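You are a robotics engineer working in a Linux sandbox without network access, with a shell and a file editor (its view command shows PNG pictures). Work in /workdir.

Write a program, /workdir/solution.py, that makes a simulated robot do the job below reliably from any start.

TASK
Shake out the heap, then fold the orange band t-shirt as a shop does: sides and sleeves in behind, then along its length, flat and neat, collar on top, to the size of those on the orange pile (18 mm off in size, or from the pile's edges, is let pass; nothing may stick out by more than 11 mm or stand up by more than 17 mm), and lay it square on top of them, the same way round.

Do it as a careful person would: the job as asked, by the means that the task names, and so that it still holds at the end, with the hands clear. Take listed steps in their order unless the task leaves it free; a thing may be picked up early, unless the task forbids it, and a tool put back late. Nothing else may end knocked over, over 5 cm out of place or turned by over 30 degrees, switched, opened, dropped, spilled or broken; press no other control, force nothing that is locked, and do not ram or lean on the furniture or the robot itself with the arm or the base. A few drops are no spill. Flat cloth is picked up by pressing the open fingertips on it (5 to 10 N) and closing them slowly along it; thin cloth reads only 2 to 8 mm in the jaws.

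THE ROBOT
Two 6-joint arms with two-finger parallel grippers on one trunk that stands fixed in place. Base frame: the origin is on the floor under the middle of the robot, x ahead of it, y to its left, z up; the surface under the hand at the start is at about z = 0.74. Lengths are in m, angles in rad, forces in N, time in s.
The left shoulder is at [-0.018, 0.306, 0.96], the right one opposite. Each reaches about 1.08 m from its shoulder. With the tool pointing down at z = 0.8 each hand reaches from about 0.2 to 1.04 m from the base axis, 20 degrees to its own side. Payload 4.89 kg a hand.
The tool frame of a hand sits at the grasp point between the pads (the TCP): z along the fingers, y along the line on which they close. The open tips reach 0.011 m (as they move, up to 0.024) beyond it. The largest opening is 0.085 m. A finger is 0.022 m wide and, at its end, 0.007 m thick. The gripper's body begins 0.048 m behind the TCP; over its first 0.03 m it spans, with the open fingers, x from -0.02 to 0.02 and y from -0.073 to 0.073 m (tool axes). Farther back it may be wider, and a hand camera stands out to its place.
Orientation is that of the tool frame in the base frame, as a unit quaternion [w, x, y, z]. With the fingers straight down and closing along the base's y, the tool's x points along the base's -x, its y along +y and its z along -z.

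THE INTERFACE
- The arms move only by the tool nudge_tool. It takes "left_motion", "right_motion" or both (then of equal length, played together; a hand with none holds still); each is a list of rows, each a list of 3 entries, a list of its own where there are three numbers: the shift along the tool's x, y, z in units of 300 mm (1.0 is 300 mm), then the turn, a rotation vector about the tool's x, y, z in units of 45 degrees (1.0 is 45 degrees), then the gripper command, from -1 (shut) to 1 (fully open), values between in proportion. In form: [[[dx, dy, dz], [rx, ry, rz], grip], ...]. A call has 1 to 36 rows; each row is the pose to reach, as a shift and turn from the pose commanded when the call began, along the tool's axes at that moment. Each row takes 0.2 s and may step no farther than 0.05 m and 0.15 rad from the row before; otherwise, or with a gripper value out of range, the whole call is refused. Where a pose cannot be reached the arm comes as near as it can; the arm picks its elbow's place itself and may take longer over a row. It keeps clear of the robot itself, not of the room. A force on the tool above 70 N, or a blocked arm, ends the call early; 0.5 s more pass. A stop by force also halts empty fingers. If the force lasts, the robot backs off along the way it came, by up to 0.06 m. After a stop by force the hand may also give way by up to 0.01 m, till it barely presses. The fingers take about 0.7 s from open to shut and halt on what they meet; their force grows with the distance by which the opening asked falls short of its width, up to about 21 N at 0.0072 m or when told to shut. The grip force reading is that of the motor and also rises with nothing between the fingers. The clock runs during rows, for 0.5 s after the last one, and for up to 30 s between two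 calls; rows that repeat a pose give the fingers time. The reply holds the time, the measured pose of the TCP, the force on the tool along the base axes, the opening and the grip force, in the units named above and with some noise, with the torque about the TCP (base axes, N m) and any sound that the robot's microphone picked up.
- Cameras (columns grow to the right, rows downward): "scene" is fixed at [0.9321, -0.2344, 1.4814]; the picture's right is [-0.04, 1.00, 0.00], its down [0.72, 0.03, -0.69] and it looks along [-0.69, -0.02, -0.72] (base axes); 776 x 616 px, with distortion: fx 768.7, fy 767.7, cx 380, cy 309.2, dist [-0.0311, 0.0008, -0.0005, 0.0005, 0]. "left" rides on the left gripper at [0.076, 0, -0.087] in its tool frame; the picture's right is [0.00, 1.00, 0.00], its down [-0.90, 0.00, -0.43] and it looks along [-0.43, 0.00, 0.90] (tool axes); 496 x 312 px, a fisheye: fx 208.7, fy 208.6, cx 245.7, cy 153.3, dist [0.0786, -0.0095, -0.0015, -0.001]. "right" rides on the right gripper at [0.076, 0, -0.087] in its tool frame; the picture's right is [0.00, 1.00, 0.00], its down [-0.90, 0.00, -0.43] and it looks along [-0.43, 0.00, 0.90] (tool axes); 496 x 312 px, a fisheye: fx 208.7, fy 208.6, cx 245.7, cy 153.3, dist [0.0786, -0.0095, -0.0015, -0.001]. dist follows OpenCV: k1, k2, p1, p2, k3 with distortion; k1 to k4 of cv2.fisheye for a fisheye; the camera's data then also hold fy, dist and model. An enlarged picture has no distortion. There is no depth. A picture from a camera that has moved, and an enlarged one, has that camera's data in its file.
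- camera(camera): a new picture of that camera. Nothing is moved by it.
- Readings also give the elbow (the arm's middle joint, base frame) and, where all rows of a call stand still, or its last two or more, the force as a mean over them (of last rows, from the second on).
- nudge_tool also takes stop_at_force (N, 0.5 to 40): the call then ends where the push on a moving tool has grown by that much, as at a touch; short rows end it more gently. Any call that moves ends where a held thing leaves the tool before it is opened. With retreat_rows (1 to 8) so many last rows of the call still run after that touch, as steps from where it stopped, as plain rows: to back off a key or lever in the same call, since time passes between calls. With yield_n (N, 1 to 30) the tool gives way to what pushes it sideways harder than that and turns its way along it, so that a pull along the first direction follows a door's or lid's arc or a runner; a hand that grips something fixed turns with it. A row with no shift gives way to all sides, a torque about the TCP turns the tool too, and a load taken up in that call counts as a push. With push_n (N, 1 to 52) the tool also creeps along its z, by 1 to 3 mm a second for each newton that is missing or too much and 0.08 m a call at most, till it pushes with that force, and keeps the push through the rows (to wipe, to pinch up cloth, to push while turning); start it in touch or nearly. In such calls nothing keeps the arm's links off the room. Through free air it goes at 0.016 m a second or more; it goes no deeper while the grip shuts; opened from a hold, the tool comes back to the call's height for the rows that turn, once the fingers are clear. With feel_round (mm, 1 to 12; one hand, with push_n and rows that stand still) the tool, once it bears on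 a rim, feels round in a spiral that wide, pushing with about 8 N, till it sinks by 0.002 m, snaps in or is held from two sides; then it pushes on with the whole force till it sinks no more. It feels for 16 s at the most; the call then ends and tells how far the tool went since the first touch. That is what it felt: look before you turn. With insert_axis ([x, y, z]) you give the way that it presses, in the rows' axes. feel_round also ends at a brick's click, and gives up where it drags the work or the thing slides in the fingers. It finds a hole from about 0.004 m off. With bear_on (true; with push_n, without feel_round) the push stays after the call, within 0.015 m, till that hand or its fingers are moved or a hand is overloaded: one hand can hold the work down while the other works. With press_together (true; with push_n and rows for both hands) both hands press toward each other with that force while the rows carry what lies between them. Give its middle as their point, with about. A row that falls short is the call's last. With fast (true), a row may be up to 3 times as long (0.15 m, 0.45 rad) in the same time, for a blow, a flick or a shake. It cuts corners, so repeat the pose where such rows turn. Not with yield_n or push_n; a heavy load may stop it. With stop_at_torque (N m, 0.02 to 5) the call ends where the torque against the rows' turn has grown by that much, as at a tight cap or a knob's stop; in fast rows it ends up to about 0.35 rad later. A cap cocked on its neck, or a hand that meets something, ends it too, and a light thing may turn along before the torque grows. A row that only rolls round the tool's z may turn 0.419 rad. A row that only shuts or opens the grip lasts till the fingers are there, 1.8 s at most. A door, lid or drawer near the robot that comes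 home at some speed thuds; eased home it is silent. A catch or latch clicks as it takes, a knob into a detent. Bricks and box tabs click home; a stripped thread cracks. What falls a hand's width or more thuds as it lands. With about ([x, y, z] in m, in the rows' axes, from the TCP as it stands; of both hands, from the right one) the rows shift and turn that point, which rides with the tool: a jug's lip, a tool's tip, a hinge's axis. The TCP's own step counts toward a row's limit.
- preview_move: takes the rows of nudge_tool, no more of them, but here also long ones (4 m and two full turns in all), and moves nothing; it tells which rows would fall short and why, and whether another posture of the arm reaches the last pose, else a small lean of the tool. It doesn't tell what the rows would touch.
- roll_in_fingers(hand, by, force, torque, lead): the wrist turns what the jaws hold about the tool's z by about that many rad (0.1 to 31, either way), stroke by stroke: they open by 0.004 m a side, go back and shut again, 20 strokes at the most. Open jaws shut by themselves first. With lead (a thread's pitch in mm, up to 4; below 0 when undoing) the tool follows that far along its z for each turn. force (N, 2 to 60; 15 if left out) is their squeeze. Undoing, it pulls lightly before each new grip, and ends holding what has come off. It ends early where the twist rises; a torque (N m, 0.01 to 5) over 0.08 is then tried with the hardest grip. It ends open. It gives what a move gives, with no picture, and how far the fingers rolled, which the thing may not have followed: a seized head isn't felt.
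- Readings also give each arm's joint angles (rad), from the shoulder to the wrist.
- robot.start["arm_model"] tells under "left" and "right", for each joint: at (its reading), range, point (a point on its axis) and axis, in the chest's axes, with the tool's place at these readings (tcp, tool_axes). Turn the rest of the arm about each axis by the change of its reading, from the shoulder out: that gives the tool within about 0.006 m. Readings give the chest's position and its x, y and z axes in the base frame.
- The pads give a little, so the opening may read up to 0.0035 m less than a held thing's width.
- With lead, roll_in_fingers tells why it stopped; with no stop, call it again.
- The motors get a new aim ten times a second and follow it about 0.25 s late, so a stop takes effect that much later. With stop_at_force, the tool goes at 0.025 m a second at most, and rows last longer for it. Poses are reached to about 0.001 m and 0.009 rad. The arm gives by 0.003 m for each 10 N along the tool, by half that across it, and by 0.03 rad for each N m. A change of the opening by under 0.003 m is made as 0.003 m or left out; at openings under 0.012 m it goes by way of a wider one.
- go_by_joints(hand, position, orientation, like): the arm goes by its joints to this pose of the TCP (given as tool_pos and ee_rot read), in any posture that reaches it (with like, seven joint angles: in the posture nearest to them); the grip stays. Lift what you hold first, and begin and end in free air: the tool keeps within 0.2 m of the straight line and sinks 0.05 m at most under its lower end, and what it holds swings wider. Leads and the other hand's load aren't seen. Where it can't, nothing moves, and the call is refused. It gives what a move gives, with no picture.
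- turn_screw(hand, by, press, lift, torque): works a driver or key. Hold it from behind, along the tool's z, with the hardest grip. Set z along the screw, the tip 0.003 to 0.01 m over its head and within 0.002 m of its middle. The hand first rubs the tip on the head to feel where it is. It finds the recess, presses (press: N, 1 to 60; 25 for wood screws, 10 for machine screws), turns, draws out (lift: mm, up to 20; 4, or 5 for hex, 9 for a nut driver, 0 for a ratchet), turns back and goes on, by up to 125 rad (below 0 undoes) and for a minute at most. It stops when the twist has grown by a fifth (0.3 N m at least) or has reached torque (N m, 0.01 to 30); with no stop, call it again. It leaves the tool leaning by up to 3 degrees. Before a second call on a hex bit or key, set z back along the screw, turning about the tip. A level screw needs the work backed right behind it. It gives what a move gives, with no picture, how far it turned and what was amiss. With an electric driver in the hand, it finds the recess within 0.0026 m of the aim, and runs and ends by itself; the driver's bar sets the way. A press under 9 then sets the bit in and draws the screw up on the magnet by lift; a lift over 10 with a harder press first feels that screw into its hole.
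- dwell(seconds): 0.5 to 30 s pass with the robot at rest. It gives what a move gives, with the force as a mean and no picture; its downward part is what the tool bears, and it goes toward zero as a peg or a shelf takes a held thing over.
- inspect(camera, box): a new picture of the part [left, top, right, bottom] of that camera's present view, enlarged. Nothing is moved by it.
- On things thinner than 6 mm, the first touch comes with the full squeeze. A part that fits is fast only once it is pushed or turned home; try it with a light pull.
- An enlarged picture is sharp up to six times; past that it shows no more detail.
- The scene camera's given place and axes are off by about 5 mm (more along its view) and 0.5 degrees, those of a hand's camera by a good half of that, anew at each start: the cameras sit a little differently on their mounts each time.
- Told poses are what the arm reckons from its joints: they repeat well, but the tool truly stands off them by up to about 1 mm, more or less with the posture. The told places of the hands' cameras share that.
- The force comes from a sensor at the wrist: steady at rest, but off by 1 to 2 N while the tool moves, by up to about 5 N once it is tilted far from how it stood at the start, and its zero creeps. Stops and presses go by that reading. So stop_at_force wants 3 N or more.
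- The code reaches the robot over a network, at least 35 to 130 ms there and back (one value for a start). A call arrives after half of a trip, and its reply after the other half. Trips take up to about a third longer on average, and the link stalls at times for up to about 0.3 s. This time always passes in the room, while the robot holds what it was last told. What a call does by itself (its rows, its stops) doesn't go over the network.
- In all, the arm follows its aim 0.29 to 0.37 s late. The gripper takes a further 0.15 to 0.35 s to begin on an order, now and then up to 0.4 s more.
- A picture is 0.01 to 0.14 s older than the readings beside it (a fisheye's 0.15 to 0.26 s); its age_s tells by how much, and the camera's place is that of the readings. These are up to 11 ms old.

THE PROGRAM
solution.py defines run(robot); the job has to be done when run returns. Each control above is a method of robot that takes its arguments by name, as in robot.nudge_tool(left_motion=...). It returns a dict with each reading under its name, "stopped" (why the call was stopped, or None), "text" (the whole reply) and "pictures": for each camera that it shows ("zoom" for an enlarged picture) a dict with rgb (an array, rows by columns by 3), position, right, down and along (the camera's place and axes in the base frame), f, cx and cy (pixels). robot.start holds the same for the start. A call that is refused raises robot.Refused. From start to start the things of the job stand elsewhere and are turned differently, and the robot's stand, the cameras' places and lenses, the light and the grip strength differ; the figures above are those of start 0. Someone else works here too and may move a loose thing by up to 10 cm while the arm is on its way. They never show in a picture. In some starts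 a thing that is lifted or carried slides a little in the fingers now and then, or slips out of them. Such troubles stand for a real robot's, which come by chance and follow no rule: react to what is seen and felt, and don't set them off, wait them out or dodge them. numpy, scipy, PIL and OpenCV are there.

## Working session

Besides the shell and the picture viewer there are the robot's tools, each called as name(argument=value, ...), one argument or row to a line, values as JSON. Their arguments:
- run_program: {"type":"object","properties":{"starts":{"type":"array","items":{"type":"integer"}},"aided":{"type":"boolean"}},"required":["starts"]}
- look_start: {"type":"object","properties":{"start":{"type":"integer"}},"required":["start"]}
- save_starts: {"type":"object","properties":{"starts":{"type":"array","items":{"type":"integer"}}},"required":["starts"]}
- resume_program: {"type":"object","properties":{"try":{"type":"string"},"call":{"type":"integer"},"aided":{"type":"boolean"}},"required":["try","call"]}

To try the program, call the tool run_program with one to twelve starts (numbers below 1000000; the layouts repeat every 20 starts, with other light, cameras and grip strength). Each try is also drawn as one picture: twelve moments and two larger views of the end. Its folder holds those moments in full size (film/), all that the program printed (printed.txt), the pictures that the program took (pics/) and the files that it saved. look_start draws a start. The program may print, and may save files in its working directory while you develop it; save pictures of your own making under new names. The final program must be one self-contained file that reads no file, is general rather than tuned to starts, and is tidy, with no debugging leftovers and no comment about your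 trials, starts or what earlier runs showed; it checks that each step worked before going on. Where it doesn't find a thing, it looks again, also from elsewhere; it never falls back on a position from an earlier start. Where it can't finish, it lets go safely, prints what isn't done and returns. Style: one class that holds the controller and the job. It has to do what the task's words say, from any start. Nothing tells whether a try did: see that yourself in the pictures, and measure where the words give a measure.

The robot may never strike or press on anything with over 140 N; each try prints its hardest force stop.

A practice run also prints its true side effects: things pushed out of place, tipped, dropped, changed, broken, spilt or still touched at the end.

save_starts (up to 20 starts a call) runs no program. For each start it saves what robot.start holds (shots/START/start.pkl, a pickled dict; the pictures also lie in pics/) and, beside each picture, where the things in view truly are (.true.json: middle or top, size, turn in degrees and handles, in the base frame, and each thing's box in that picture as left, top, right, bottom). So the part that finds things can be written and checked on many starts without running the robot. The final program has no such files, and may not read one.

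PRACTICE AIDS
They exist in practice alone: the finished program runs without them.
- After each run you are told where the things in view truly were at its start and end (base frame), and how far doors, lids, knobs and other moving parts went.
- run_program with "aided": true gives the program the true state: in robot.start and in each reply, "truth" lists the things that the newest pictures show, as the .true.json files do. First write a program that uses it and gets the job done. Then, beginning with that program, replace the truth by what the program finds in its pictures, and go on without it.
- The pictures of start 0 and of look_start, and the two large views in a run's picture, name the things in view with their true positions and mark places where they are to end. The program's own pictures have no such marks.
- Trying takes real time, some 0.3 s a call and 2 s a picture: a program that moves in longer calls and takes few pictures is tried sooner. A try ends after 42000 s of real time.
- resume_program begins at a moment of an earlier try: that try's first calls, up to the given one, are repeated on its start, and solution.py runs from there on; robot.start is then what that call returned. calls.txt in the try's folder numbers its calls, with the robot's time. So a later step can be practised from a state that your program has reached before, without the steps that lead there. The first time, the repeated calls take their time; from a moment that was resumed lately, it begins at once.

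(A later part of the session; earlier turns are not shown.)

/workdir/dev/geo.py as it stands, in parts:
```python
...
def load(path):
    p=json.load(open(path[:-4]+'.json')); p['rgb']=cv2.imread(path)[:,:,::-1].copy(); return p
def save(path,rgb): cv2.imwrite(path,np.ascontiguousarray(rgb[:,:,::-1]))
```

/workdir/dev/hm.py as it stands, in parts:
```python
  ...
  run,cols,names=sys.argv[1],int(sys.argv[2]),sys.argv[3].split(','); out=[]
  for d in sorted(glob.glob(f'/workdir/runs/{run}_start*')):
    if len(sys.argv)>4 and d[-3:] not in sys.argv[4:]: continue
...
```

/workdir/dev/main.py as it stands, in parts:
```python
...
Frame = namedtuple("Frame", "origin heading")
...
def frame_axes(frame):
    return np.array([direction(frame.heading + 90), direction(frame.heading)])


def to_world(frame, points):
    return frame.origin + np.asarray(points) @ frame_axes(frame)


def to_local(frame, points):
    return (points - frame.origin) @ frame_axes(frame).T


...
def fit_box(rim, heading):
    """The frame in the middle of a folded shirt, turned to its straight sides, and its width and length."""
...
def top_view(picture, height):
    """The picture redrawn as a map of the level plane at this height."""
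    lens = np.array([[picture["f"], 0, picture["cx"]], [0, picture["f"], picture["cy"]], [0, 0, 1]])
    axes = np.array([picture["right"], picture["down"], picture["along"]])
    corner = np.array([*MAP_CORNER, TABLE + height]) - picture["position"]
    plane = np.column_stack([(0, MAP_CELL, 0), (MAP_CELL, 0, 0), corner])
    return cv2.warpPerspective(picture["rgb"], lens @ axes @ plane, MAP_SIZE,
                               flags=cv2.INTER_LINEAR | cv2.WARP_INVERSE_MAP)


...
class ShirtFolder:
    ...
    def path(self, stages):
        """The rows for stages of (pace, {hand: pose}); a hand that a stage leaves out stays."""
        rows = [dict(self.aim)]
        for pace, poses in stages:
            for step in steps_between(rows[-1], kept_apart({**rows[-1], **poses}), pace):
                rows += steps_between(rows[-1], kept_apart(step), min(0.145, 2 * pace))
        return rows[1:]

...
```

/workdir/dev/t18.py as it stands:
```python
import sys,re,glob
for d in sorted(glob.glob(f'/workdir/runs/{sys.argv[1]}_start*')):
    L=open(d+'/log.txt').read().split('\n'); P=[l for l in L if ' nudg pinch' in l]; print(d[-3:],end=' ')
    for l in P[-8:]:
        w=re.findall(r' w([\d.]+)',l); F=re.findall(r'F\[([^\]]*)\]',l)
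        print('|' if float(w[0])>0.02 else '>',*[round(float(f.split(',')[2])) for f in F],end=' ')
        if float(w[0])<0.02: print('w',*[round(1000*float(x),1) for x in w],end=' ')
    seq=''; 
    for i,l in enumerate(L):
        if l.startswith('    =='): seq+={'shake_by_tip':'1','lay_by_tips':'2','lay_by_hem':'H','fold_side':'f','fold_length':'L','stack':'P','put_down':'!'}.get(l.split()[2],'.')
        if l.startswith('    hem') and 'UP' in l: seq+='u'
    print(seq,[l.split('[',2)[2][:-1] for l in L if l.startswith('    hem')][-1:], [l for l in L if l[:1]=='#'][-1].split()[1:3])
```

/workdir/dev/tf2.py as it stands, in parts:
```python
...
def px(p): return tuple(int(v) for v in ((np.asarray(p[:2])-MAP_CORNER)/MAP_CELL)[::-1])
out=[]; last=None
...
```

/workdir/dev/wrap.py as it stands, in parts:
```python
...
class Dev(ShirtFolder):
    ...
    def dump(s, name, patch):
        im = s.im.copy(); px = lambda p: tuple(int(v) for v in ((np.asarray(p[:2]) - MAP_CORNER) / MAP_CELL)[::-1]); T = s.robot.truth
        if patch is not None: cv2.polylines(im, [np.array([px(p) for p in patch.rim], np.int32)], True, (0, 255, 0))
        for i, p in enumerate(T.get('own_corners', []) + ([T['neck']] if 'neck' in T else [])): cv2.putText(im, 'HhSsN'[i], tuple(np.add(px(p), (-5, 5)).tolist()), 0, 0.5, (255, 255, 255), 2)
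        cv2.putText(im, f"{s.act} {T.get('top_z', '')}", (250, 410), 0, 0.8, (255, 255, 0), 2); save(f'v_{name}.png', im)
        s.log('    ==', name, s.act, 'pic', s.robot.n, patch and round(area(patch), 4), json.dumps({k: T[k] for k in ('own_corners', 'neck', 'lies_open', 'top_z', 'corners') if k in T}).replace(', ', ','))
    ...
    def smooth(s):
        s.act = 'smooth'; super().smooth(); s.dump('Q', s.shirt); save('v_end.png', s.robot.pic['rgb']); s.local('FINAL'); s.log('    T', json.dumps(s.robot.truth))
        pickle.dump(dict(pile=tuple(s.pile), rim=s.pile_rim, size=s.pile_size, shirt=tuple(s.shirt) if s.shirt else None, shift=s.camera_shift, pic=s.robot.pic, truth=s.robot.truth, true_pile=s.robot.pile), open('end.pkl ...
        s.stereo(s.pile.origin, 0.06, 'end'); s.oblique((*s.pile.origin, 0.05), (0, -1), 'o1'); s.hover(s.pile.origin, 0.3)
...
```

View /workdir/dev/o.png

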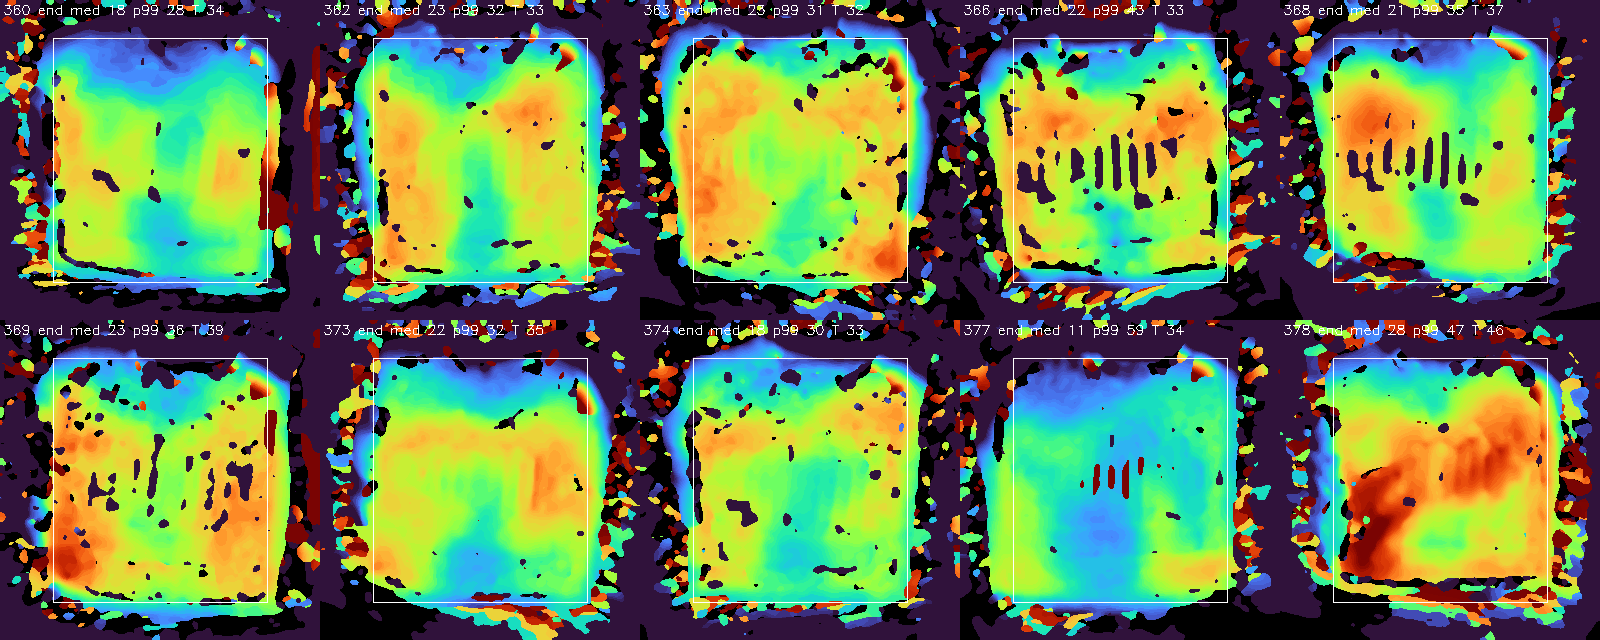

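```bash
cd /workdir && cat > dev/ov.py <<'E'
import sys,glob,pickle,cv2,numpy as np
sys.path.insert(0,'/workdir/dev')
import main as M
from geo import save
# ov.py run cols [starts]: end picture in the true pile frame (collar up, left on the left)
def warp(p,F,h,half,cell):
    lens=np.array([[p["f"],0,p["cx"]],[0,p["f"],p["cy"]],[0,0,1]]); axes=np.array([p["right"],p["down"],p["along"]]); u,v=M.frame_axes(F)
    corner=np.array([*M.to_world(F,(half,half)),0.74+h])-p["position"]; plane=np.column_stack([(*(-cell*u),0),(*(-cell*v),0),corner]); n=int(2*half/cell)
    return cv2.warpPerspective(p["rgb"],lens@axes@plane,(n,n),flags=cv2.INTER_LINEAR|cv2.WARP_INVERSE_MAP)
run,cols=sys.argv[1],int(sys.argv[2]); out=[]; half,cell=0.156,0.0008
for d in sorted(glob.glob(f'/workdir/runs/{run}_start*')):
    if len(sys.argv)>3 and d[-3:] not in sys.argv[3:]: continue
    try: D=pickle.load(open(f'{d}/end.pkl','rb'))
    except OSError: continue
    t=D['true_pile']; F=M.Frame(np.array(t['centre'][:2]),t['yaw']+90)
    p=dict(D['pic']); p['position']=np.array(p['position'])+D['shift']*(-1,1,-1)
    im=warp(p,F,0.053,half,cell); px=lambda P:np.round((half-M.to_local(F,np.array(P)[:,:2]))/cell).astype(np.int32)
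    cv2.polylines(im,[px(M.to_world(F,np.array([(1,1),(1,-1),(-1,-1),(-1,1)])*(0.1075,0.122)))],True,(255,255,255))
    cv2.polylines(im,[px(D['rim'])],True,(0,255,0)); cv2.polylines(im,[px(D['truth']['corners'])],True,(0,255,255))
    for q in px(D['truth']['own_corners']+[D['truth']['neck']]): cv2.circle(im,tuple(q.tolist()),3,(0,0,255),-1)
    if D['shirt']:
        L=M.to_local(F,D['shirt'][1]); Fb,size=M.fit_box(D['shirt'][1],F.heading)
        print(d[-3:],'ext',np.round(1000*L.min(0)),np.round(1000*L.max(0)),'box',np.round(1000*M.to_local(F,Fb.origin)),round(Fb.heading-F.heading,1),np.round(1000*size),'pile',np.round(1000*M.to_local(F,D['pile'][0])),round(D['pile'][1]-F.heading,1),np.round(1000*D['size']),'cen',np.round(1000*M.to_local(F,np.array(D['truth']['centre'][:2]))),'top',round(1000*(D['truth']['top_z']-.781)))
    cv2.putText(im,d[-3:],(3,14),0,0.5,(255,255,255),1); out.append(im)
out+=[out[0]*0]*(-len(out)%cols); save('/workdir/dev/o.png',np.vstack([np.hstack(out[i:i+cols]) for i in range(0,len(out),cols)]))
E
python3 dev/ov.py 015 4; python3 - <<'E'
import pickle
D=pickle.load(open('/workdir/runs/015_start374/end.pkl','rb')); print(D['true_pile'])
E
```

```text
360 ext [-112. -120.] [124. 138.] box [4. 5.] 0.7 [232. 251.] pile [-3.  1.] -0.6 [205. 228.] cen [ 6. -6.] top 34
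362 ext [-108. -121.] [124. 137.] box [6. 6.] 2.5 [228. 251.] pile [0. 1.] 0.4 [206. 229.] cen [ 3. -3.] top 33
363 ext [-120. -123.] [131. 142.] box [5. 6.] 1.8 [246. 257.] pile [-1.  1.] -0.1 [208. 231.] cen [5. 1.] top 32
366 ext [-101. -119.] [135. 137.] box [13.  3.] 6.4 [226. 249.] pile [-1. -3.] -1.4 [206. 231.] cen [8. 3.] top 33
368 ext [-102. -118.] [127. 137.] box [8. 6.] 2.7 [223. 252.] pile [-2.  1.] -1.1 [205. 229.] cen [6. 3.] top 37
369 ext [-121. -128.] [145. 136.] box [8. 2.] -0.4 [255. 256.] pile [ 0. -3.] -0.0 [208. 232.] cen [ 0. -6.] top 39
373 ext [-120. -123.] [122. 135.] box [2. 5.] -4.1 [236. 254.] pile [-2.  0.] -0.0 [206. 230.] cen [-4. -5.] top 35
374 ext [-115. -116.] [129. 138.] box [5. 7.] 0.1 [233. 244.] pile [-1. -1.] -0.4 [205. 229.] cen [2. 1.] top 33
377 ext [-110. -126.] [134. 136.] box [12.  2.] 0.1 [238. 255.] pile [1. 2.] -1.1 [204. 228.] cen [10. -8.] top 34
378 ext [-112. -114.] [143. 134.] box [11.  8.] 1.1 [240. 241.] pile [-2.  2.] 0.5 [208. 232.] cen [-1.  1.] top 46
{'name': 'folded orange t-shirt', 'centre': [0.459, -0.664, 0.771], 'size': [0.215, 0.244, 0.021], 'yaw': -97.0, 'tilt': 0, 'foot_top_z': [0.761, 0.781]}
```

View /workdir/dev/o.png

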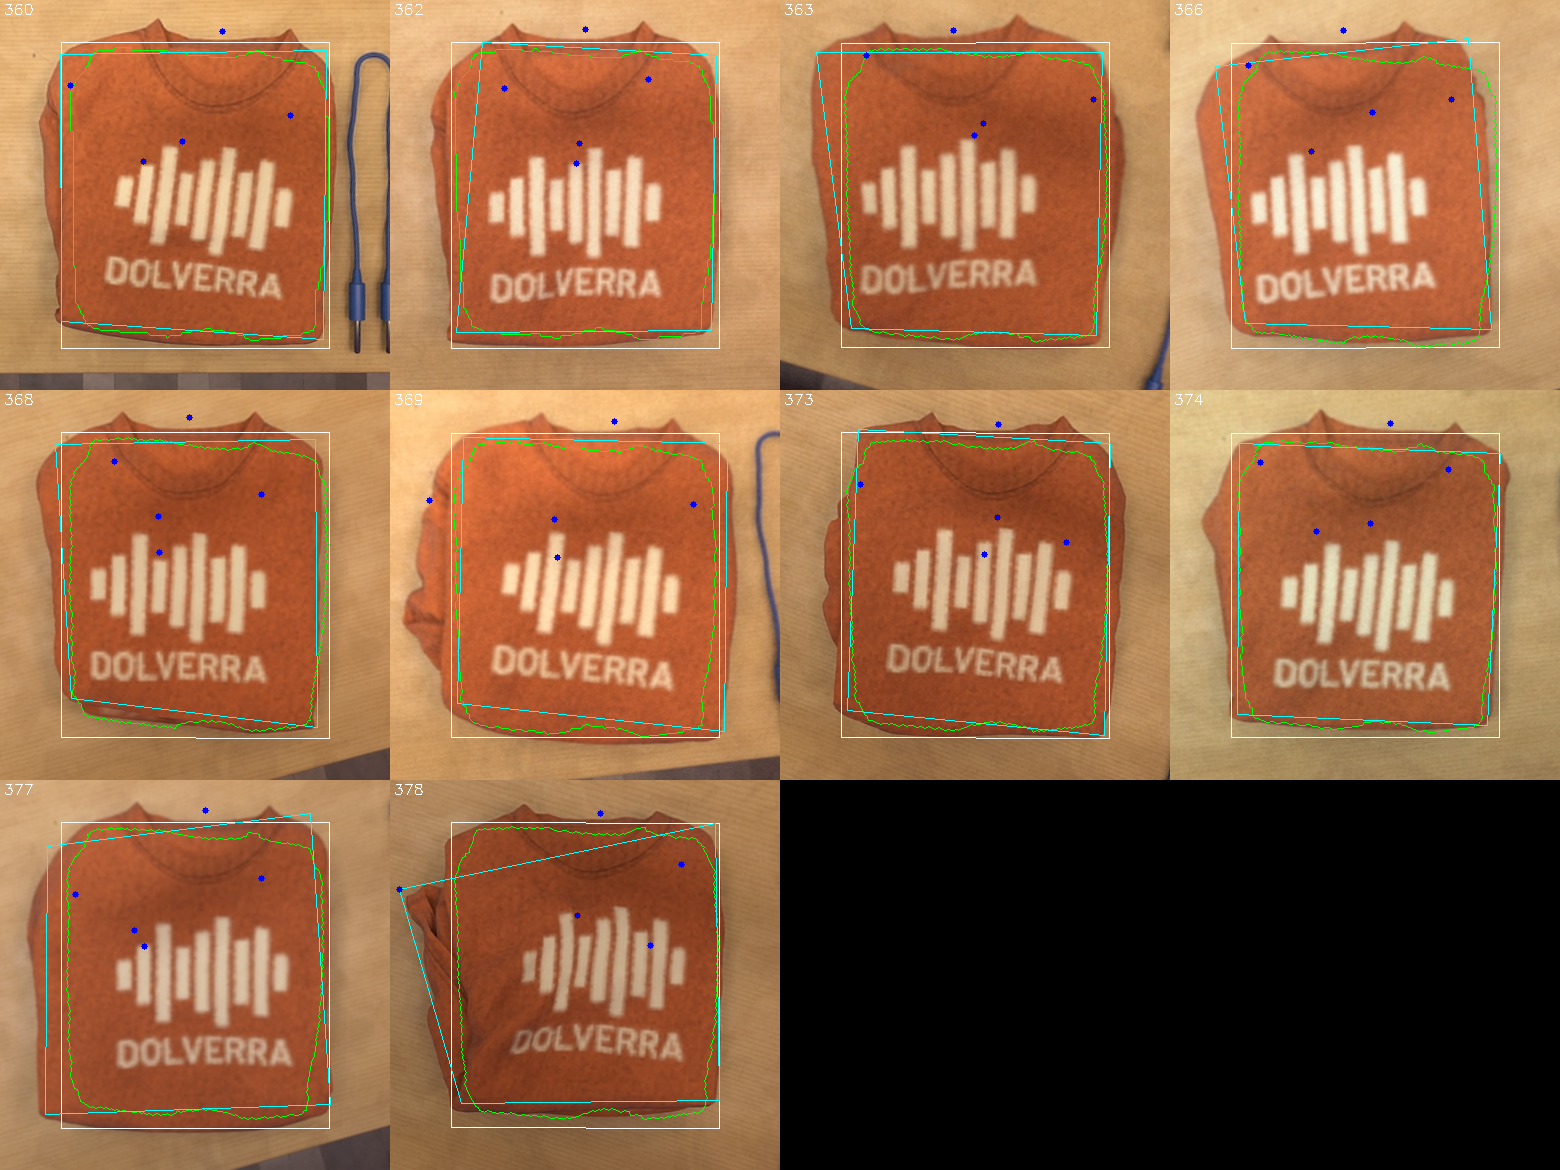

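```bash
cd /workdir && ls runs/015_start374/pics | head -8; head -20 runs/015_start374/log.txt | cut -c1-220; cat dev/geo.py | head -40; cat dev/crop.py
```

```text
000_left.json
000_left.png
000_right.json
000_right.png
000_scene.json
000_scene.png
002_zoom.json
002_zoom.png
cfg {'HEM_GRIPS': {'left': (90, 0.032, 0.03, 0), 'right': (90, 0.032, 0.03, 0)}, 'HEM_TWIST': 22, 'EDGE_GRIPS': {'left': (75, 0.02, 0.032, 25), 'right': (90, 0.025, 0.032, 6)}, 'ACROSS': True, 'NAME': 'Ee+'}
#1 [8] t=2.4 nudg hover<find_pile(3)  l [0.501,0.199,1.009] F[0.4,0.4,-0.6] w0.0852 | r [0.52,-0.55,1.28] F[-0.3,0.6,-1.2] w0.0852
#2 [11] t=2.4 insp picture<picture(0)  
#3 [18] t=4.7 nudg hover<look_down(2)  l [0.5,0.2,1.01] F[0.2,0.0,-0.8] w0.0852 | r [0.538,-0.662,1.2] F[-0.3,-0.2,-1.3] w0.0852
#4 [22] t=4.7 insp picture<picture(0)  
    pile [2. 3.] -0.3 [0.205 0.229] shift [0. 0. 0.]
#5 [28] t=6.7 nudg hover<align_camera(5)  l [0.5,0.199,1.01] F[-0.4,-0.1,-0.2] w0.0852 | r [0.462,-0.663,1.2] F[-0.2,-0.1,-0.7] w0.0852
#6 [38] t=8.5 nudg hover<look_down(5)  l [0.5,0.2,1.01] F[-0.4,0.5,-0.2] w0.0852 | r [0.386,-0.662,1.201] F[0.2,0.2,-1.1] w0.0852
#7 [40] t=8.5 insp picture<picture(0)  
    pile [-0. -4.] -0.9 [0.205 0.229] shift [0. 0. 0.]
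#8 [48] t=10.4 nudg hover<align_camera(5)  l [0.5,0.2,1.01] F[0.3,0.5,-0.4] w0.0852 | r [0.459,-0.663,1.25] F[-0.2,0.4,-1.4] w0.0852
#9 [61] t=13.2 nudg hover<survey(5)  l [0.5,0.2,1.01] F[0.0,0.3,-0.7] w0.0852 | r [0.66,-0.259,1.28] F[-0.2,-0.4,-0.5] w0.0852
#10 [68] t=13.2 insp picture<picture(0)  
#11 [71] t=13.2 insp picture<picture(0)  
    == 0 start pic 11 0.0297 {"own_corners": [[0.438,-0.325,0.742],[0.514,-0.307,0.741],[0.536,-0.428,0.741],[0.458,-0.257,0.743]],"neck": [0.61,-0.382,0.741],"lies_open": 0.17,"top_z": 0.868,"corners": [[0.411,-0.262,0.
#12 [72] t=13.2 prev can_pinch<shake_by_tip(7)  
#13 [314] t=16.8 nudg pinch<shake_by_tip(7)  l [0.5,0.2,1.01] F[0.5,0.3,0.3] w0.0852 | r [0.529,-0.434,0.766] F[-0.8,-0.3,1.3] w0.044
#14 [624] t=19.0 nudg pinch<shake_by_tip(7)  l [0.5,0.2,1.01] F[0.4,0.0,0.3] w0.0852 | r [0.531,-0.418,0.768] F[-1.8,-3.9,12.3] w0.0024
#15 [905] t=22.3 nudg shake_and_draw_out<shake_by_tip(12)  l [0.5,0.2,1.01] F[0.5,-0.1,-1.0] w0.0852 | r [0.6,-0.259,1.383] F[-0.9,-0.5,-2.3] w0.0024
#16 [1175] t=26.8 nudg shake_and_draw_out<shake_by_tip(18)  l [0.5,0.2,1.01] F[-0.1,0.8,-0.5] w0.0852 | r [0.83,-0.61,0.783] F[-1.1,0.2,-1.1] w0.0024
import numpy as np, cv2, json, pickle
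def project(pic, P):
    P=np.asarray(P,float); d=P-np.asarray(pic['position'])
    x=d@np.asarray(pic['right']); y=d@np.asarray(pic['down']); z=d@np.asarray(pic['along'])
    k=pic.get('dist'); model=pic.get('model')
    if model=='fisheye':
        r=np.hypot(x,y)+1e-12; t=np.arctan2(r,z); t2=t*t
        s=t*(1+t2*(k[0]+t2*(k[1]+t2*(k[2]+t2*k[3]))))/r
        u,v=x*s,y*s; ok=t<1.3
    else:
        ok=z>0.02; z=np.where(ok,z,1); u,v=x/z,y/z
        if k is not None:
            r2=u*u+v*v; g=1+r2*(k[0]+r2*(k[1]+r2*k[4])); ok=ok&(r2<1.5)
            u,v=u*g+2*k[2]*u*v+k[3]*(r2+2*u*u), v*g+k[2]*(r2+2*v*v)+2*k[3]*u*v
    U=np.stack([pic['cx']+pic['f']*u,pic['cy']+pic.get('fy',pic['f'])*v],-1)
    return np.where(ok[...,None],U,-1e4)
def ortho(pic,z=0.742,x0=0.15,x1=1.25,y0=-1.0,y1=0.2,res=0.002):
    X,Y=np.meshgrid(np.arange(x0,x1,res),np.arange(y0,y1,res),indexing='ij')
    U=project(pic,np.stack([X,Y,np.full_like(X,z)],-1)).astype(np.float32)
    return cv2.remap(pic['rgb'],U[...,0],U[...,1],cv2.INTER_LINEAR)
def grid(im,x0=0.15,y0=-1.0,res=0.002,step=0.1):
    im=im.copy(); h,w=im.shape[:2]
    for x in np.arange(np.ceil(x0/step)*step,x0+h*res,step):
        r=int(round((x-x0)/res)); cv2.line(im,(0,r),(8,r),(0,255,0),1); cv2.putText(im,f'{x:.1f}',(10,r+4),0,0.35,(0,255,0))
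        for y in np.arange(np.ceil(y0/step)*step,y0+w*res,step):
            c=int(round((y-y0)/res)); cv2.drawMarker(im,(c,r),(0,160,255),cv2.MARKER_CROSS,4,1)
    for y in np.arange(np.ceil(y0/step)*step,y0+w*res,step):
        c=int(round((y-y0)/res)); cv2.putText(im,f'{y:.1f}',(c-12,12),0,0.35,(0,255,0))
    return im
def load(path):
    p=json.load(open(path[:-4]+'.json')); p['rgb']=cv2.imread(path)[:,:,::-1].copy(); return p
def save(path,rgb): cv2.imwrite(path,np.ascontiguousarray(rgb[:,:,::-1]))
import sys,cv2,numpy as np,glob,re,json
sys.path.insert(0,'/workdir/dev')
from geo import load,save
import main as M
# crop.py run act cols halfx halfy height [ks]: fine maps of every survey after this act
run,act,cols,hx,hy,h=sys.argv[1],sys.argv[2],int(sys.argv[3]),float(sys.argv[4]),float(sys.argv[5]),float(sys.argv[6]); cell=float(sys.argv[7]) if len(sys.argv)>7 else 0.001; out=[]
def fine(p,c,h):
    lens=np.array([[p["f"],0,p["cx"]],[0,p["f"],p["cy"]],[0,0,1]]); axes=np.array([p["right"],p["down"],p["along"]])
    corner=np.array([c[0]-hx,c[1]-hy,0.74+h])-p["position"]; plane=np.column_stack([(0,cell,0),(cell,0,0),corner])
    return cv2.warpPerspective(p["rgb"],lens@axes@plane,(int(2*hy/cell),int(2*hx/cell)),flags=cv2.INTER_CUBIC|cv2.WARP_INVERSE_MAP)
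for d in sorted(glob.glob(f'/workdir/runs/{run}_start*')):
    pics=sorted(glob.glob(d+'/pics/*_zoom.png')); i=-1; last=None
    for l in open(d+'/log.txt'):
        if l[0]=='#' and ' insp ' in l: i+=1
        if l.startswith('    ==') and l.split()[2]==act: last=pics[i],json.loads(l[l.index('{'):]),l.split()[1]
    if not last: continue
    f,T,n=last; c=np.mean(T['corners'],0); im=fine(load(f),c,h)
    for j,p in enumerate(T['own_corners']+[T['neck']]): 
        q=(int((p[1]-c[1]+hy)/cell),int((p[0]-c[0]+hx)/cell)); cv2.circle(im,q,2,(255,255,255),-1); cv2.putText(im,'HhSsN'[j]+str(round(1000*(p[2]-0.74))),(q[0]+4,q[1]),0,0.4,(255,255,255),1)
    cv2.putText(im,f"{d[-3:]}:{n} top {1000*(T['top_z']-0.74):.0f}",(3,14),0,0.5,(255,255,0),1); out.append(im)
out+=[out[0]*0]*(-len(out)%cols); save('/workdir/dev/o.png',np.vstack([np.hstack(out[i:i+cols]) for i in range(0,len(out),cols)]))
```

```bash
cd /workdir && cat > /tmp/pv.py <<'E'
import sys,glob,pickle,cv2,numpy as np
sys.path.insert(0,'/workdir/dev')
import main as M
from geo import save,load
def warp(p,F,h,half,cell):
    lens=np.array([[p["f"],0,p["cx"]],[0,p["f"],p["cy"]],[0,0,1]]); axes=np.array([p["right"],p["down"],p["along"]]); u,v=M.frame_axes(F)
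    corner=np.array([*M.to_world(F,(half,half)),0.74+h])-p["position"]; plane=np.column_stack([(*(-cell*u),0),(*(-cell*v),0),corner]); n=int(2*half/cell)
    return cv2.warpPerspective(p["rgb"],lens@axes@plane,(n,n),flags=cv2.INTER_CUBIC|cv2.WARP_INVERSE_MAP)
out=[]; half,cell=0.15,0.0006
for k in (362,374,363):
    d=f'/workdir/runs/015_start{k}'; D=pickle.load(open(f'{d}/end.pkl','rb'))
    t=D['true_pile']; F=M.Frame(np.array(t['centre'][:2]),t['yaw']+90)
    p=load(d+'/pics/004_zoom.png'); p['position']=np.array(p['position'])+D['shift']*(-1,1,-1)
    im=warp(p,F,0.03,half,cell); px=lambda P:np.round((half-M.to_local(F,np.array(P)[:,:2]))/cell).astype(np.int32)
    cv2.polylines(im,[px(M.to_world(F,np.array([(1,1),(1,-1),(-1,-1),(-1,1)])*(0.1075,0.122)))],True,(255,255,255))
    cv2.polylines(im,[px(D['rim'])],True,(0,255,0)); out.append(im)
save('/workdir/dev/o.png',np.hstack(out))
E
python3 /tmp/pv.py
```

```text
(no output)
```

View /workdir/dev/o.png

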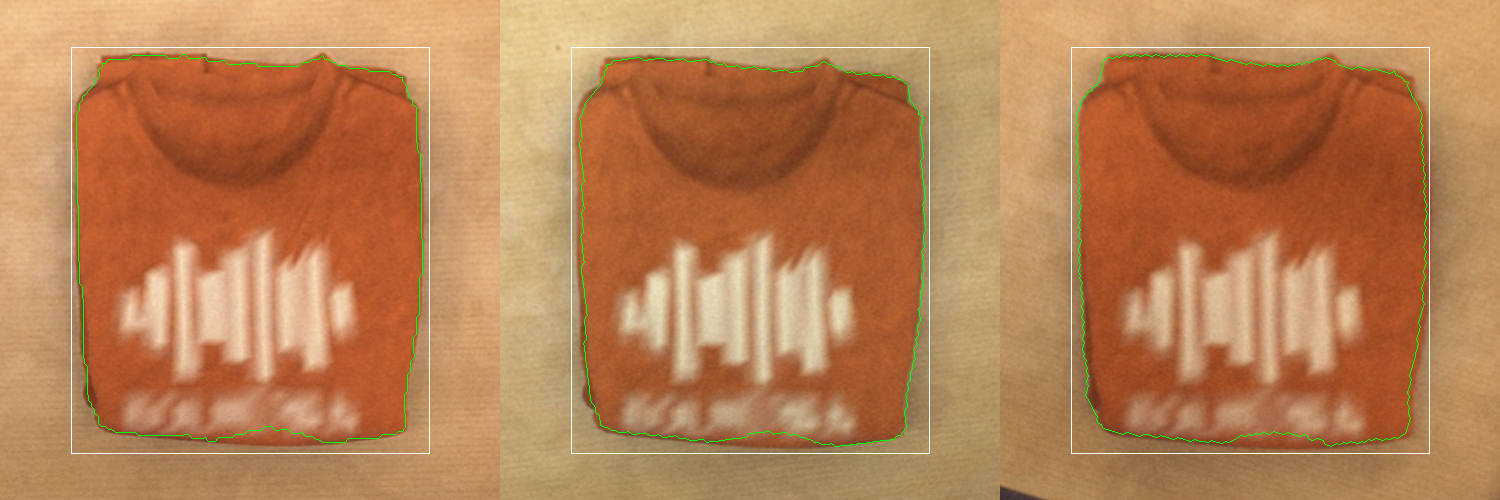

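```bash
cd /workdir && python3 dev/crop.py 015 crease_sides 3 0.135 0.28 0.006 0.001
```

```text
(no output)
```

View /workdir/dev/o.png

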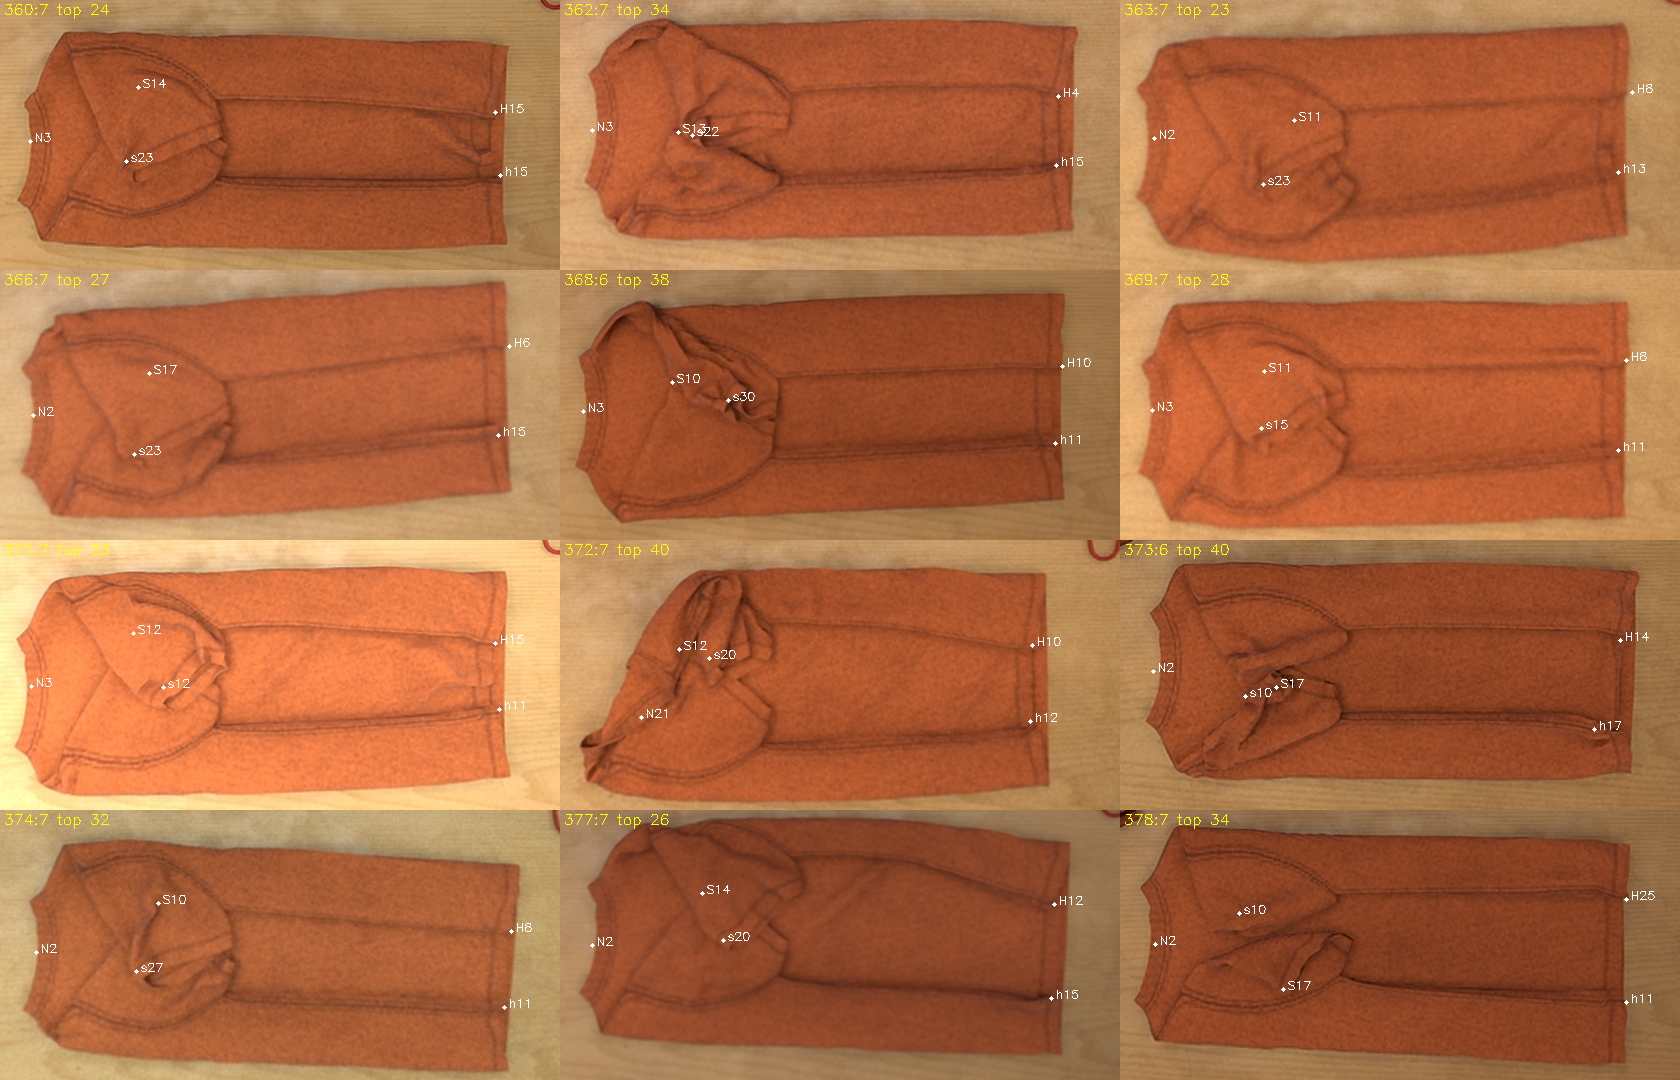

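```bash
cd /workdir && python3 dev/crop.py 015 fold_length 4 0.16 0.16 0.015 0.0008
```

```text
(no output)
```

View /workdir/dev/o.png

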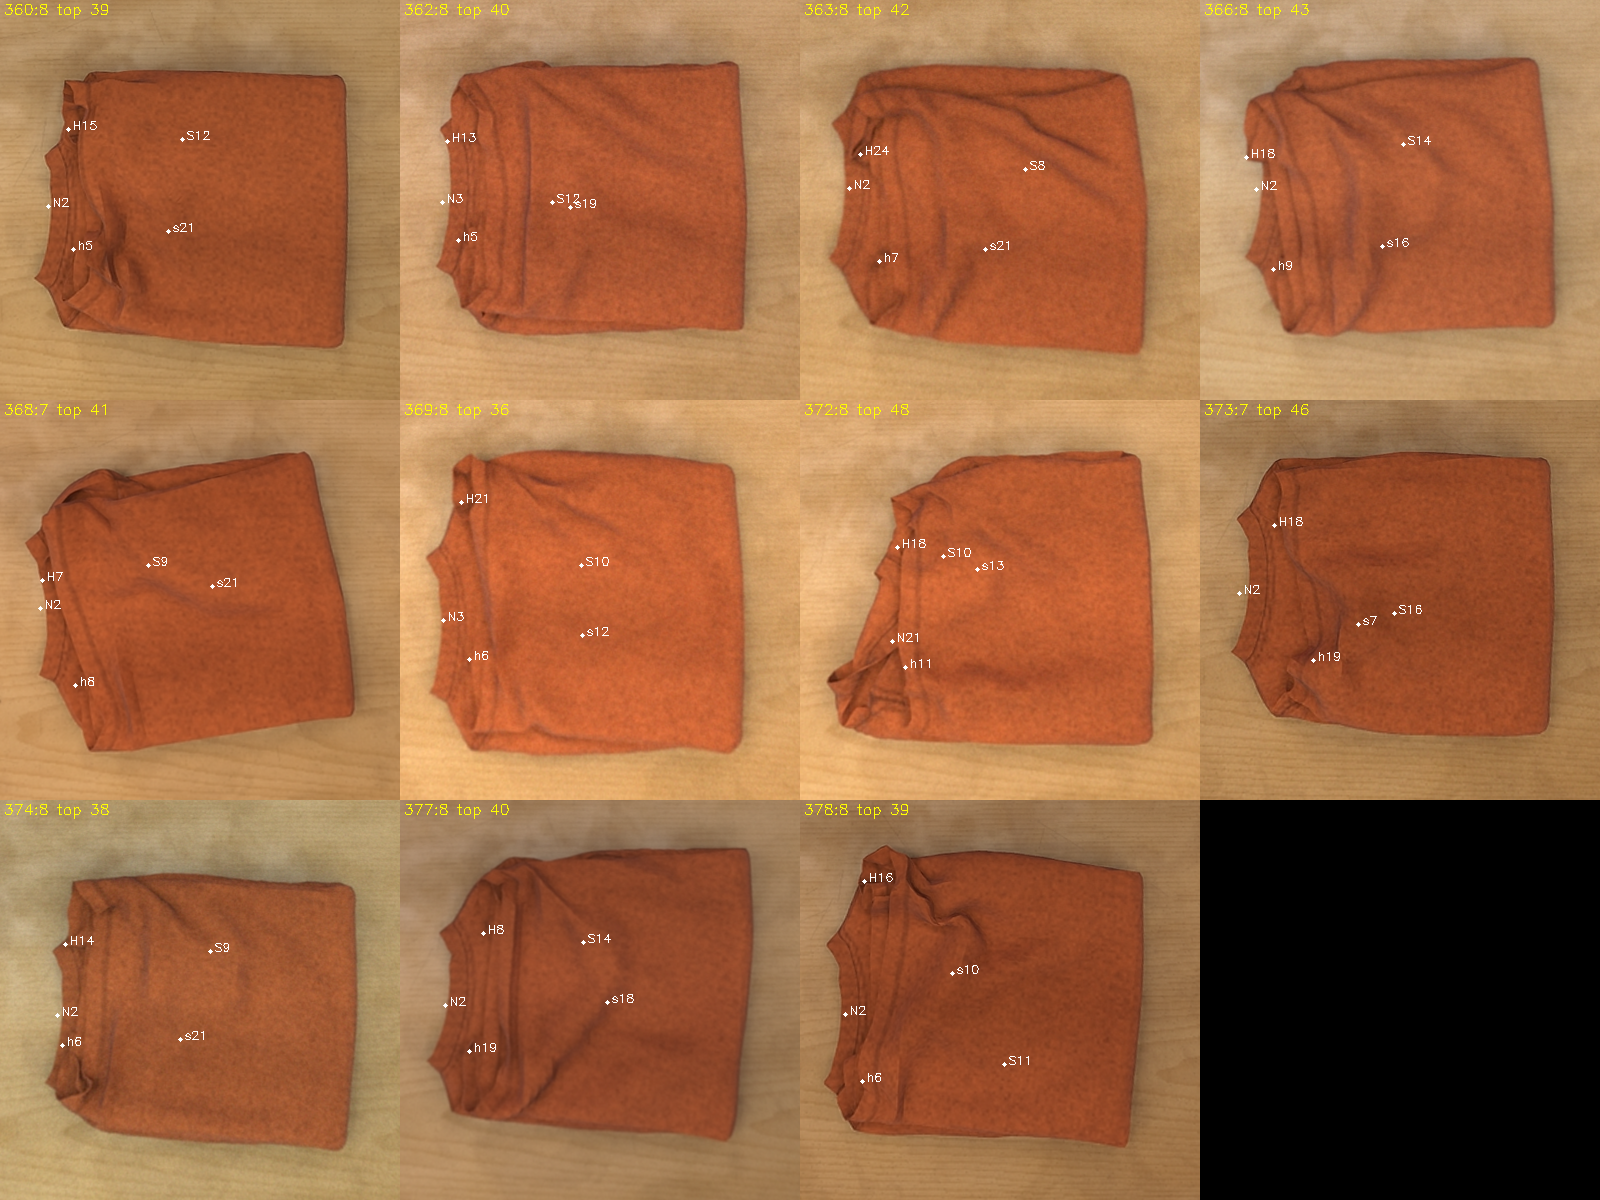

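```bash
cd /workdir && python3 dev/t18.py 015 | cut -c1-330; for d in runs/015_start*; do echo "$d $(grep '    hem' $d/log.txt | tr '\n' ';')"; done; tail -22 runs/015_start371/log.txt | cut -c1-230;  tail -8 runs/015_start372/log.txt | cut -c1-330
```

```text
360 | 2 2 > 3 6 w 2.6 3.3 | 1 0 > 7 3 w 2.6 2.6 | 1 1 > 1 4 w 2.3 4.0 | 3 3 > 4 3 w 8.3 7.3 .122Hff.LP. ['14.0, 26.0, 13.0'] ['[6357]', 't=211.1']
362 | 0 0 > 6 5 w 3.2 2.4 | 1 0 > 3 0 w 3.5 84.7 > 2 1 w 3.5 45.8 > 1 3 w 3.5 4.9 | 2 2 > 3 5 w 7.7 6.6 .122Hff.LP. ['14.0, 65.0, 14.0'] ['[7037]', 't=218.8']
363 | 1 1 > 7 4 w 2.9 2.6 | 1 0 > 5 0 w 3.8 85.1 > 3 0 w 3.5 57.0 > 3 4 w 3.5 4.8 | 3 3 > 4 5 w 4.8 6.7 .122Hff.LP. ['16.0, 52.0, 16.0'] ['[6929]', 't=222.5']
366 | -1 3 > 5 4 w 2.8 3.2 | 0 0 > 5 1 w 3.2 85.2 > 0 1 w 3.2 46.4 > 0 3 w 3.2 4.4 | 2 3 > 4 5 w 6.4 7.2 .122Hff.LP. ['14.0, 27.0, 15.0'] ['[6935]', 't=213.9']
368 | 1 1 > 5 7 w 3.6 3.3 | 1 2 > 7 11 w 2.7 3.6 | 1 0 > 4 5 w 2.4 5.1 | 5 6 > 6 6 w 6.3 7.5 .12uHff.LP. ['13.0, 56.0, 12.0'] ['[6365]', 't=199.8']
369 | 0 1 > 7 3 w 2.8 3.2 | 0 0 > 4 0 w 1.5 85.3 > -1 1 w 1.5 46.1 > -1 3 w 1.5 3.6 | 4 2 > 5 6 w 6.4 6.9 .122Hff.LP. ['17.0, 28.0, 17.0'] ['[7011]', 't=213.1']
371 | 0 0 > 4 3 w 2.9 2.3 | 0 1 > 6 8 w 2.3 3.2 | 0 0 > 8 0 w 6.7 85.3 > 2 0 w 6.7 56.3 > 2 5 w 6.7 6.1 .122Hff.! ['19.0, 39.0, 19.0'] ['[5079]', 't=168.6']
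372 > 5 8 w 3.2 4.0 | 0 0 > 6 5 w 3.2 2.9 | 0 0 > 6 10 w 2.9 3.2 | 2 1 > 6 4 w 3.6 2.5 | 0 0 .122Hff.L ['18.0, 55.0, 17.0'] ['[5445]', 't=177.1']
373 | 5 2 > 4 7 w 3.5 3.5 | 1 1 > 5 10 w 2.4 4.6 | 1 2 > 4 6 w 2.8 2.4 | 3 2 > 4 5 w 6.3 6.3 .12uHff.LP. ['15.0, 62.0, 9.0'] ['[6005]', 't=190.6']
374 | 0 -1 > 5 6 w 3.2 2.7 | 1 -1 > 3 -1 w 4.8 85.2 > 3 0 w 4.8 46.4 > 3 2 w 4.8 4.4 | 3 2 > 2 6 w 5.3 6.5 .122Hff.LP. ['16.0, 30.0, 17.0'] ['[6949]', 't=218.0']
377 | 3 1 > 4 5 w 3.2 3.5 | 0 0 > 7 9 w 2.7 3.2 | 1 0 > 4 4 w 4.1 4.3 | 2 3 > 4 5 w 6.7 6.7 .122Hff.LP. ['13.0, 60.0, 13.0'] ['[6830]', 't=214.8']
378 | 1 1 > 4 11 w 3.5 3.5 | 2 0 > 5 0 w 1.5 84.8 > 1 0 w 1.5 45.5 > 1 3 w 1.5 4.0 | 4 3 > 5 4 w 7.3 6.7 .12uHHff.LP. ['14.0, 58.0, 14.0'] ['[6653]', 't=205.8']
runs/015_start360     hem [ 0.527 -0.214] 346 down [151.0, 123.0, 1000.0];    hem [ 0.677 -0.014] 270 down [14.0, 26.0, 13.0];
runs/015_start362     hem [ 0.518 -0.19 ] 347 down [144.0, 118.0, 1000.0];    hem [ 0.685 -0.014] 268 down [14.0, 65.0, 14.0];
runs/015_start363     hem [ 0.519 -0.203] 344 down [139.0, 114.0, 1000.0];    hem [ 0.672 -0.013] 271 down [16.0, 52.0, 16.0];
runs/015_start366     hem [ 0.544 -0.146] 344 down [161.0, 140.0, 1000.0];    hem [ 0.677 -0.014] 272 down [14.0, 27.0, 15.0];
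runs/015_start368     hem [ 0.482 -0.199] 345 UP [103.0, 75.0, 7.0];    hem [ 0.678 -0.015] 271 down [13.0, 56.0, 12.0];
runs/015_start369     hem [ 0.516 -0.168] 347 down [127.0, 105.0, 13.0];    hem [ 0.691 -0.02 ] 269 down [17.0, 28.0, 17.0];
runs/015_start371     hem [ 0.519 -0.173] 344 down [138.0, 115.0, 1000.0];    hem [ 0.668 -0.016] 272 down [19.0, 39.0, 19.0];
runs/015_start372     hem [ 0.525 -0.177] 347 down [139.0, 114.0, 1000.0];    hem [ 0.668 -0.018] 272 down [18.0, 55.0, 17.0];
runs/015_start373     hem [ 0.484 -0.194] 347 UP [37.0, 37.0, 14.0];    hem [ 0.706 -0.014] 270 down [15.0, 62.0, 9.0];
runs/015_start374     hem [ 0.536 -0.202] 347 down [159.0, 135.0, 1000.0];    hem [ 0.679 -0.02 ] 267 down [16.0, 30.0, 17.0];
runs/015_start377     hem [ 0.508 -0.183] 340 down [124.0, 100.0, 11.0];    hem [ 0.681 -0.01 ] 268 down [13.0, 60.0, 13.0];
runs/015_start378     hem [ 0.483 -0.194] 346 UP [31.0, 32.0, 11.0];    hem [ 0.697 -0.011] 272 down [19.0, 69.0, 19.0];    hem [ 0.721 -0.016] 269 down [14.0, 58.0, 14.0];
#72 [4137] t=131.8 insp picture<picture(0)  
    == 6 fold_side pic 72 0.1014 {"own_corners": [[0.641,-0.02,0.755],[0.701,-0.016,0.753],[0.628,-0.382,0.757],[0.681,-0.35,0.754]],"neck": [0.68,-0.486,0.742],"lies_open": 0.55,"top_z": 0.777,"corners": [[0.568,-0.006,0.748],[0.
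#73 [4316] t=140.9 nudg pat<crease_sides(36)  l [0.499,0.201,1.011] F[0.3,0.6,-0.1] w0.0853 | r [0.777,-0.435,0.801] F[0.1,0.2,-0.2] w0.0264
#74 [4532] t=149.6 nudg pat<crease_sides(36)  l [0.5,0.199,1.01] F[-0.1,0.6,0.0] w0.0853 | r [0.577,-0.11,0.8] F[-0.3,0.3,-0.1] w0.0264
#75 [4563] t=151.3 nudg pat<crease_sides(5)  l [0.5,0.199,1.01] F[0.4,0.2,-0.5] w0.0853 | r [0.577,-0.044,0.8] F[-0.2,0.0,-0.1] w0.0264
#76 [4568] t=152.9 nudg hover<survey(5)  l [0.5,0.2,1.01] F[0.1,1.1,-0.5] w0.0853 | r [0.659,-0.26,1.28] F[-0.3,0.7,0.1] w0.0853
#77 [4570] t=152.9 insp picture<picture(0)  
#78 [4571] t=152.9 insp picture<picture(0)  
    == 7 crease_sides pic 78 0.1043 {"own_corners": [[0.636,-0.021,0.755],[0.702,-0.017,0.751],[0.626,-0.383,0.752],[0.68,-0.353,0.752]],"neck": [0.679,-0.485,0.743],"lies_open": 0.57,"top_z": 0.773,"corners": [[0.563,-0.008,0.744
#79 [4616] t=155.8 nudg pinch<fold_length(5)  l [0.602,-0.02,0.762] F[0.7,0.3,0.5] w0.0563 | r [0.66,-0.261,1.28] F[-0.1,0.0,0.0] w0.0853
#80 [4705] t=157.8 nudg pinch<fold_length(7)  l [0.603,-0.036,0.765] F[-1.1,2.1,8.1] w0.0067 | r [0.659,-0.26,1.28] F[-0.4,-0.2,-0.4] w0.0853
#81 [4754] t=158.9 nudg fold_length<fold_length(2)  l [0.593,-0.041,0.77] F[-1.0,0.5,1.5] w0.0067 | r [0.659,-0.261,1.28] F[0.0,-0.1,0.0] w0.0853
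#82 [4831] t=161.0 nudg pinch<fold_length(7)  l [0.593,-0.041,0.769] F[-0.9,-0.1,2.4] w0.0067 | r [0.73,-0.023,0.763] F[0.0,0.1,0.3] w0.0563
#83 [4939] t=163.5 nudg pinch<fold_length(7) STOP l [0.593,-0.041,0.77] F[0.2,-0.6,2.2] w0.0067 | r [0.731,-0.04,0.768] F[-0.2,0.3,5.1] w0.0061
    ! ['stopped in row 7 (right hand): the held thing left the tool; the commanded pose is now the measured one']
    SETBACK stopped in row 7 (right hand): the held thing left the tool; the commanded pose is now the measured one
#84 [5025] t=166.1 nudg let_go<put_down(6)  l [0.594,-0.041,0.803] F[-0.9,0.9,0.5] w0.0447 | r [0.731,-0.04,0.803] F[-0.4,0.2,0.9] w0.0447
#85 [5075] t=168.6 nudg hover<survey(5)  l [0.5,0.201,1.011] F[0.1,-0.2,0.1] w0.0853 | r [0.66,-0.261,1.278] F[-0.2,0.0,0.1] w0.0853
#86 [5077] t=168.6 insp picture<picture(0)  
#87 [5079] t=168.6 insp picture<picture(0)  
    == 8 put_down pic 87 0.1011 {"own_corners": [[0.639,-0.028,0.761],[0.701,-0.014,0.747],[0.627,-0.375,0.752],[0.68,-0.344,0.752]],"neck": [0.681,-0.477,0.743],"lies_open": 0.55,"top_z": 0.773,"corners": [[0.57,-0.021,0.747],[0.
    TIME UP
    pile [-10.   0.] -0.6 [0.207 0.232] shift [ 0.0041 -0.0043  0.    ]
#82 [5430] t=173.0 nudg hover<stack(4)  l [0.501,0.2,1.01] F[-0.4,-0.6,0.2] w0.0851 | r [0.659,-0.259,1.049] F[-1.0,-0.3,0.3] w0.0847
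#83 [5437] t=174.8 nudg pinch<stack(7)  l [0.552,-0.122,0.847] F[-0.5,0.7,-0.1] w0.0532 | r [0.699,-0.09,0.844] F[0.3,-0.4,0.3] w0.0488
    ! ['left hand out of reach, approached as far as the arm can: row 5 (row 5: the arm would meet the other arm; short by 0.003 m and 0.017 rad)']
    FAILED a hand could not go all the way
#84 [5444] t=177.1 nudg hover<stack(7)  l [0.5,0.2,1.008] F[-0.5,-0.5,0.0] w0.0851 | r [0.431,-0.65,1.197] F[-0.3,-0.6,0.0] w0.0847
#85 [5445] t=177.1 insp picture<picture(0)  
    TIME UP
```

```bash
cd /workdir && python3 dev/crop.py 015 lay_by_hem 4 0.3 0.28 0.004 0.0014
```

```text
(no output)
```

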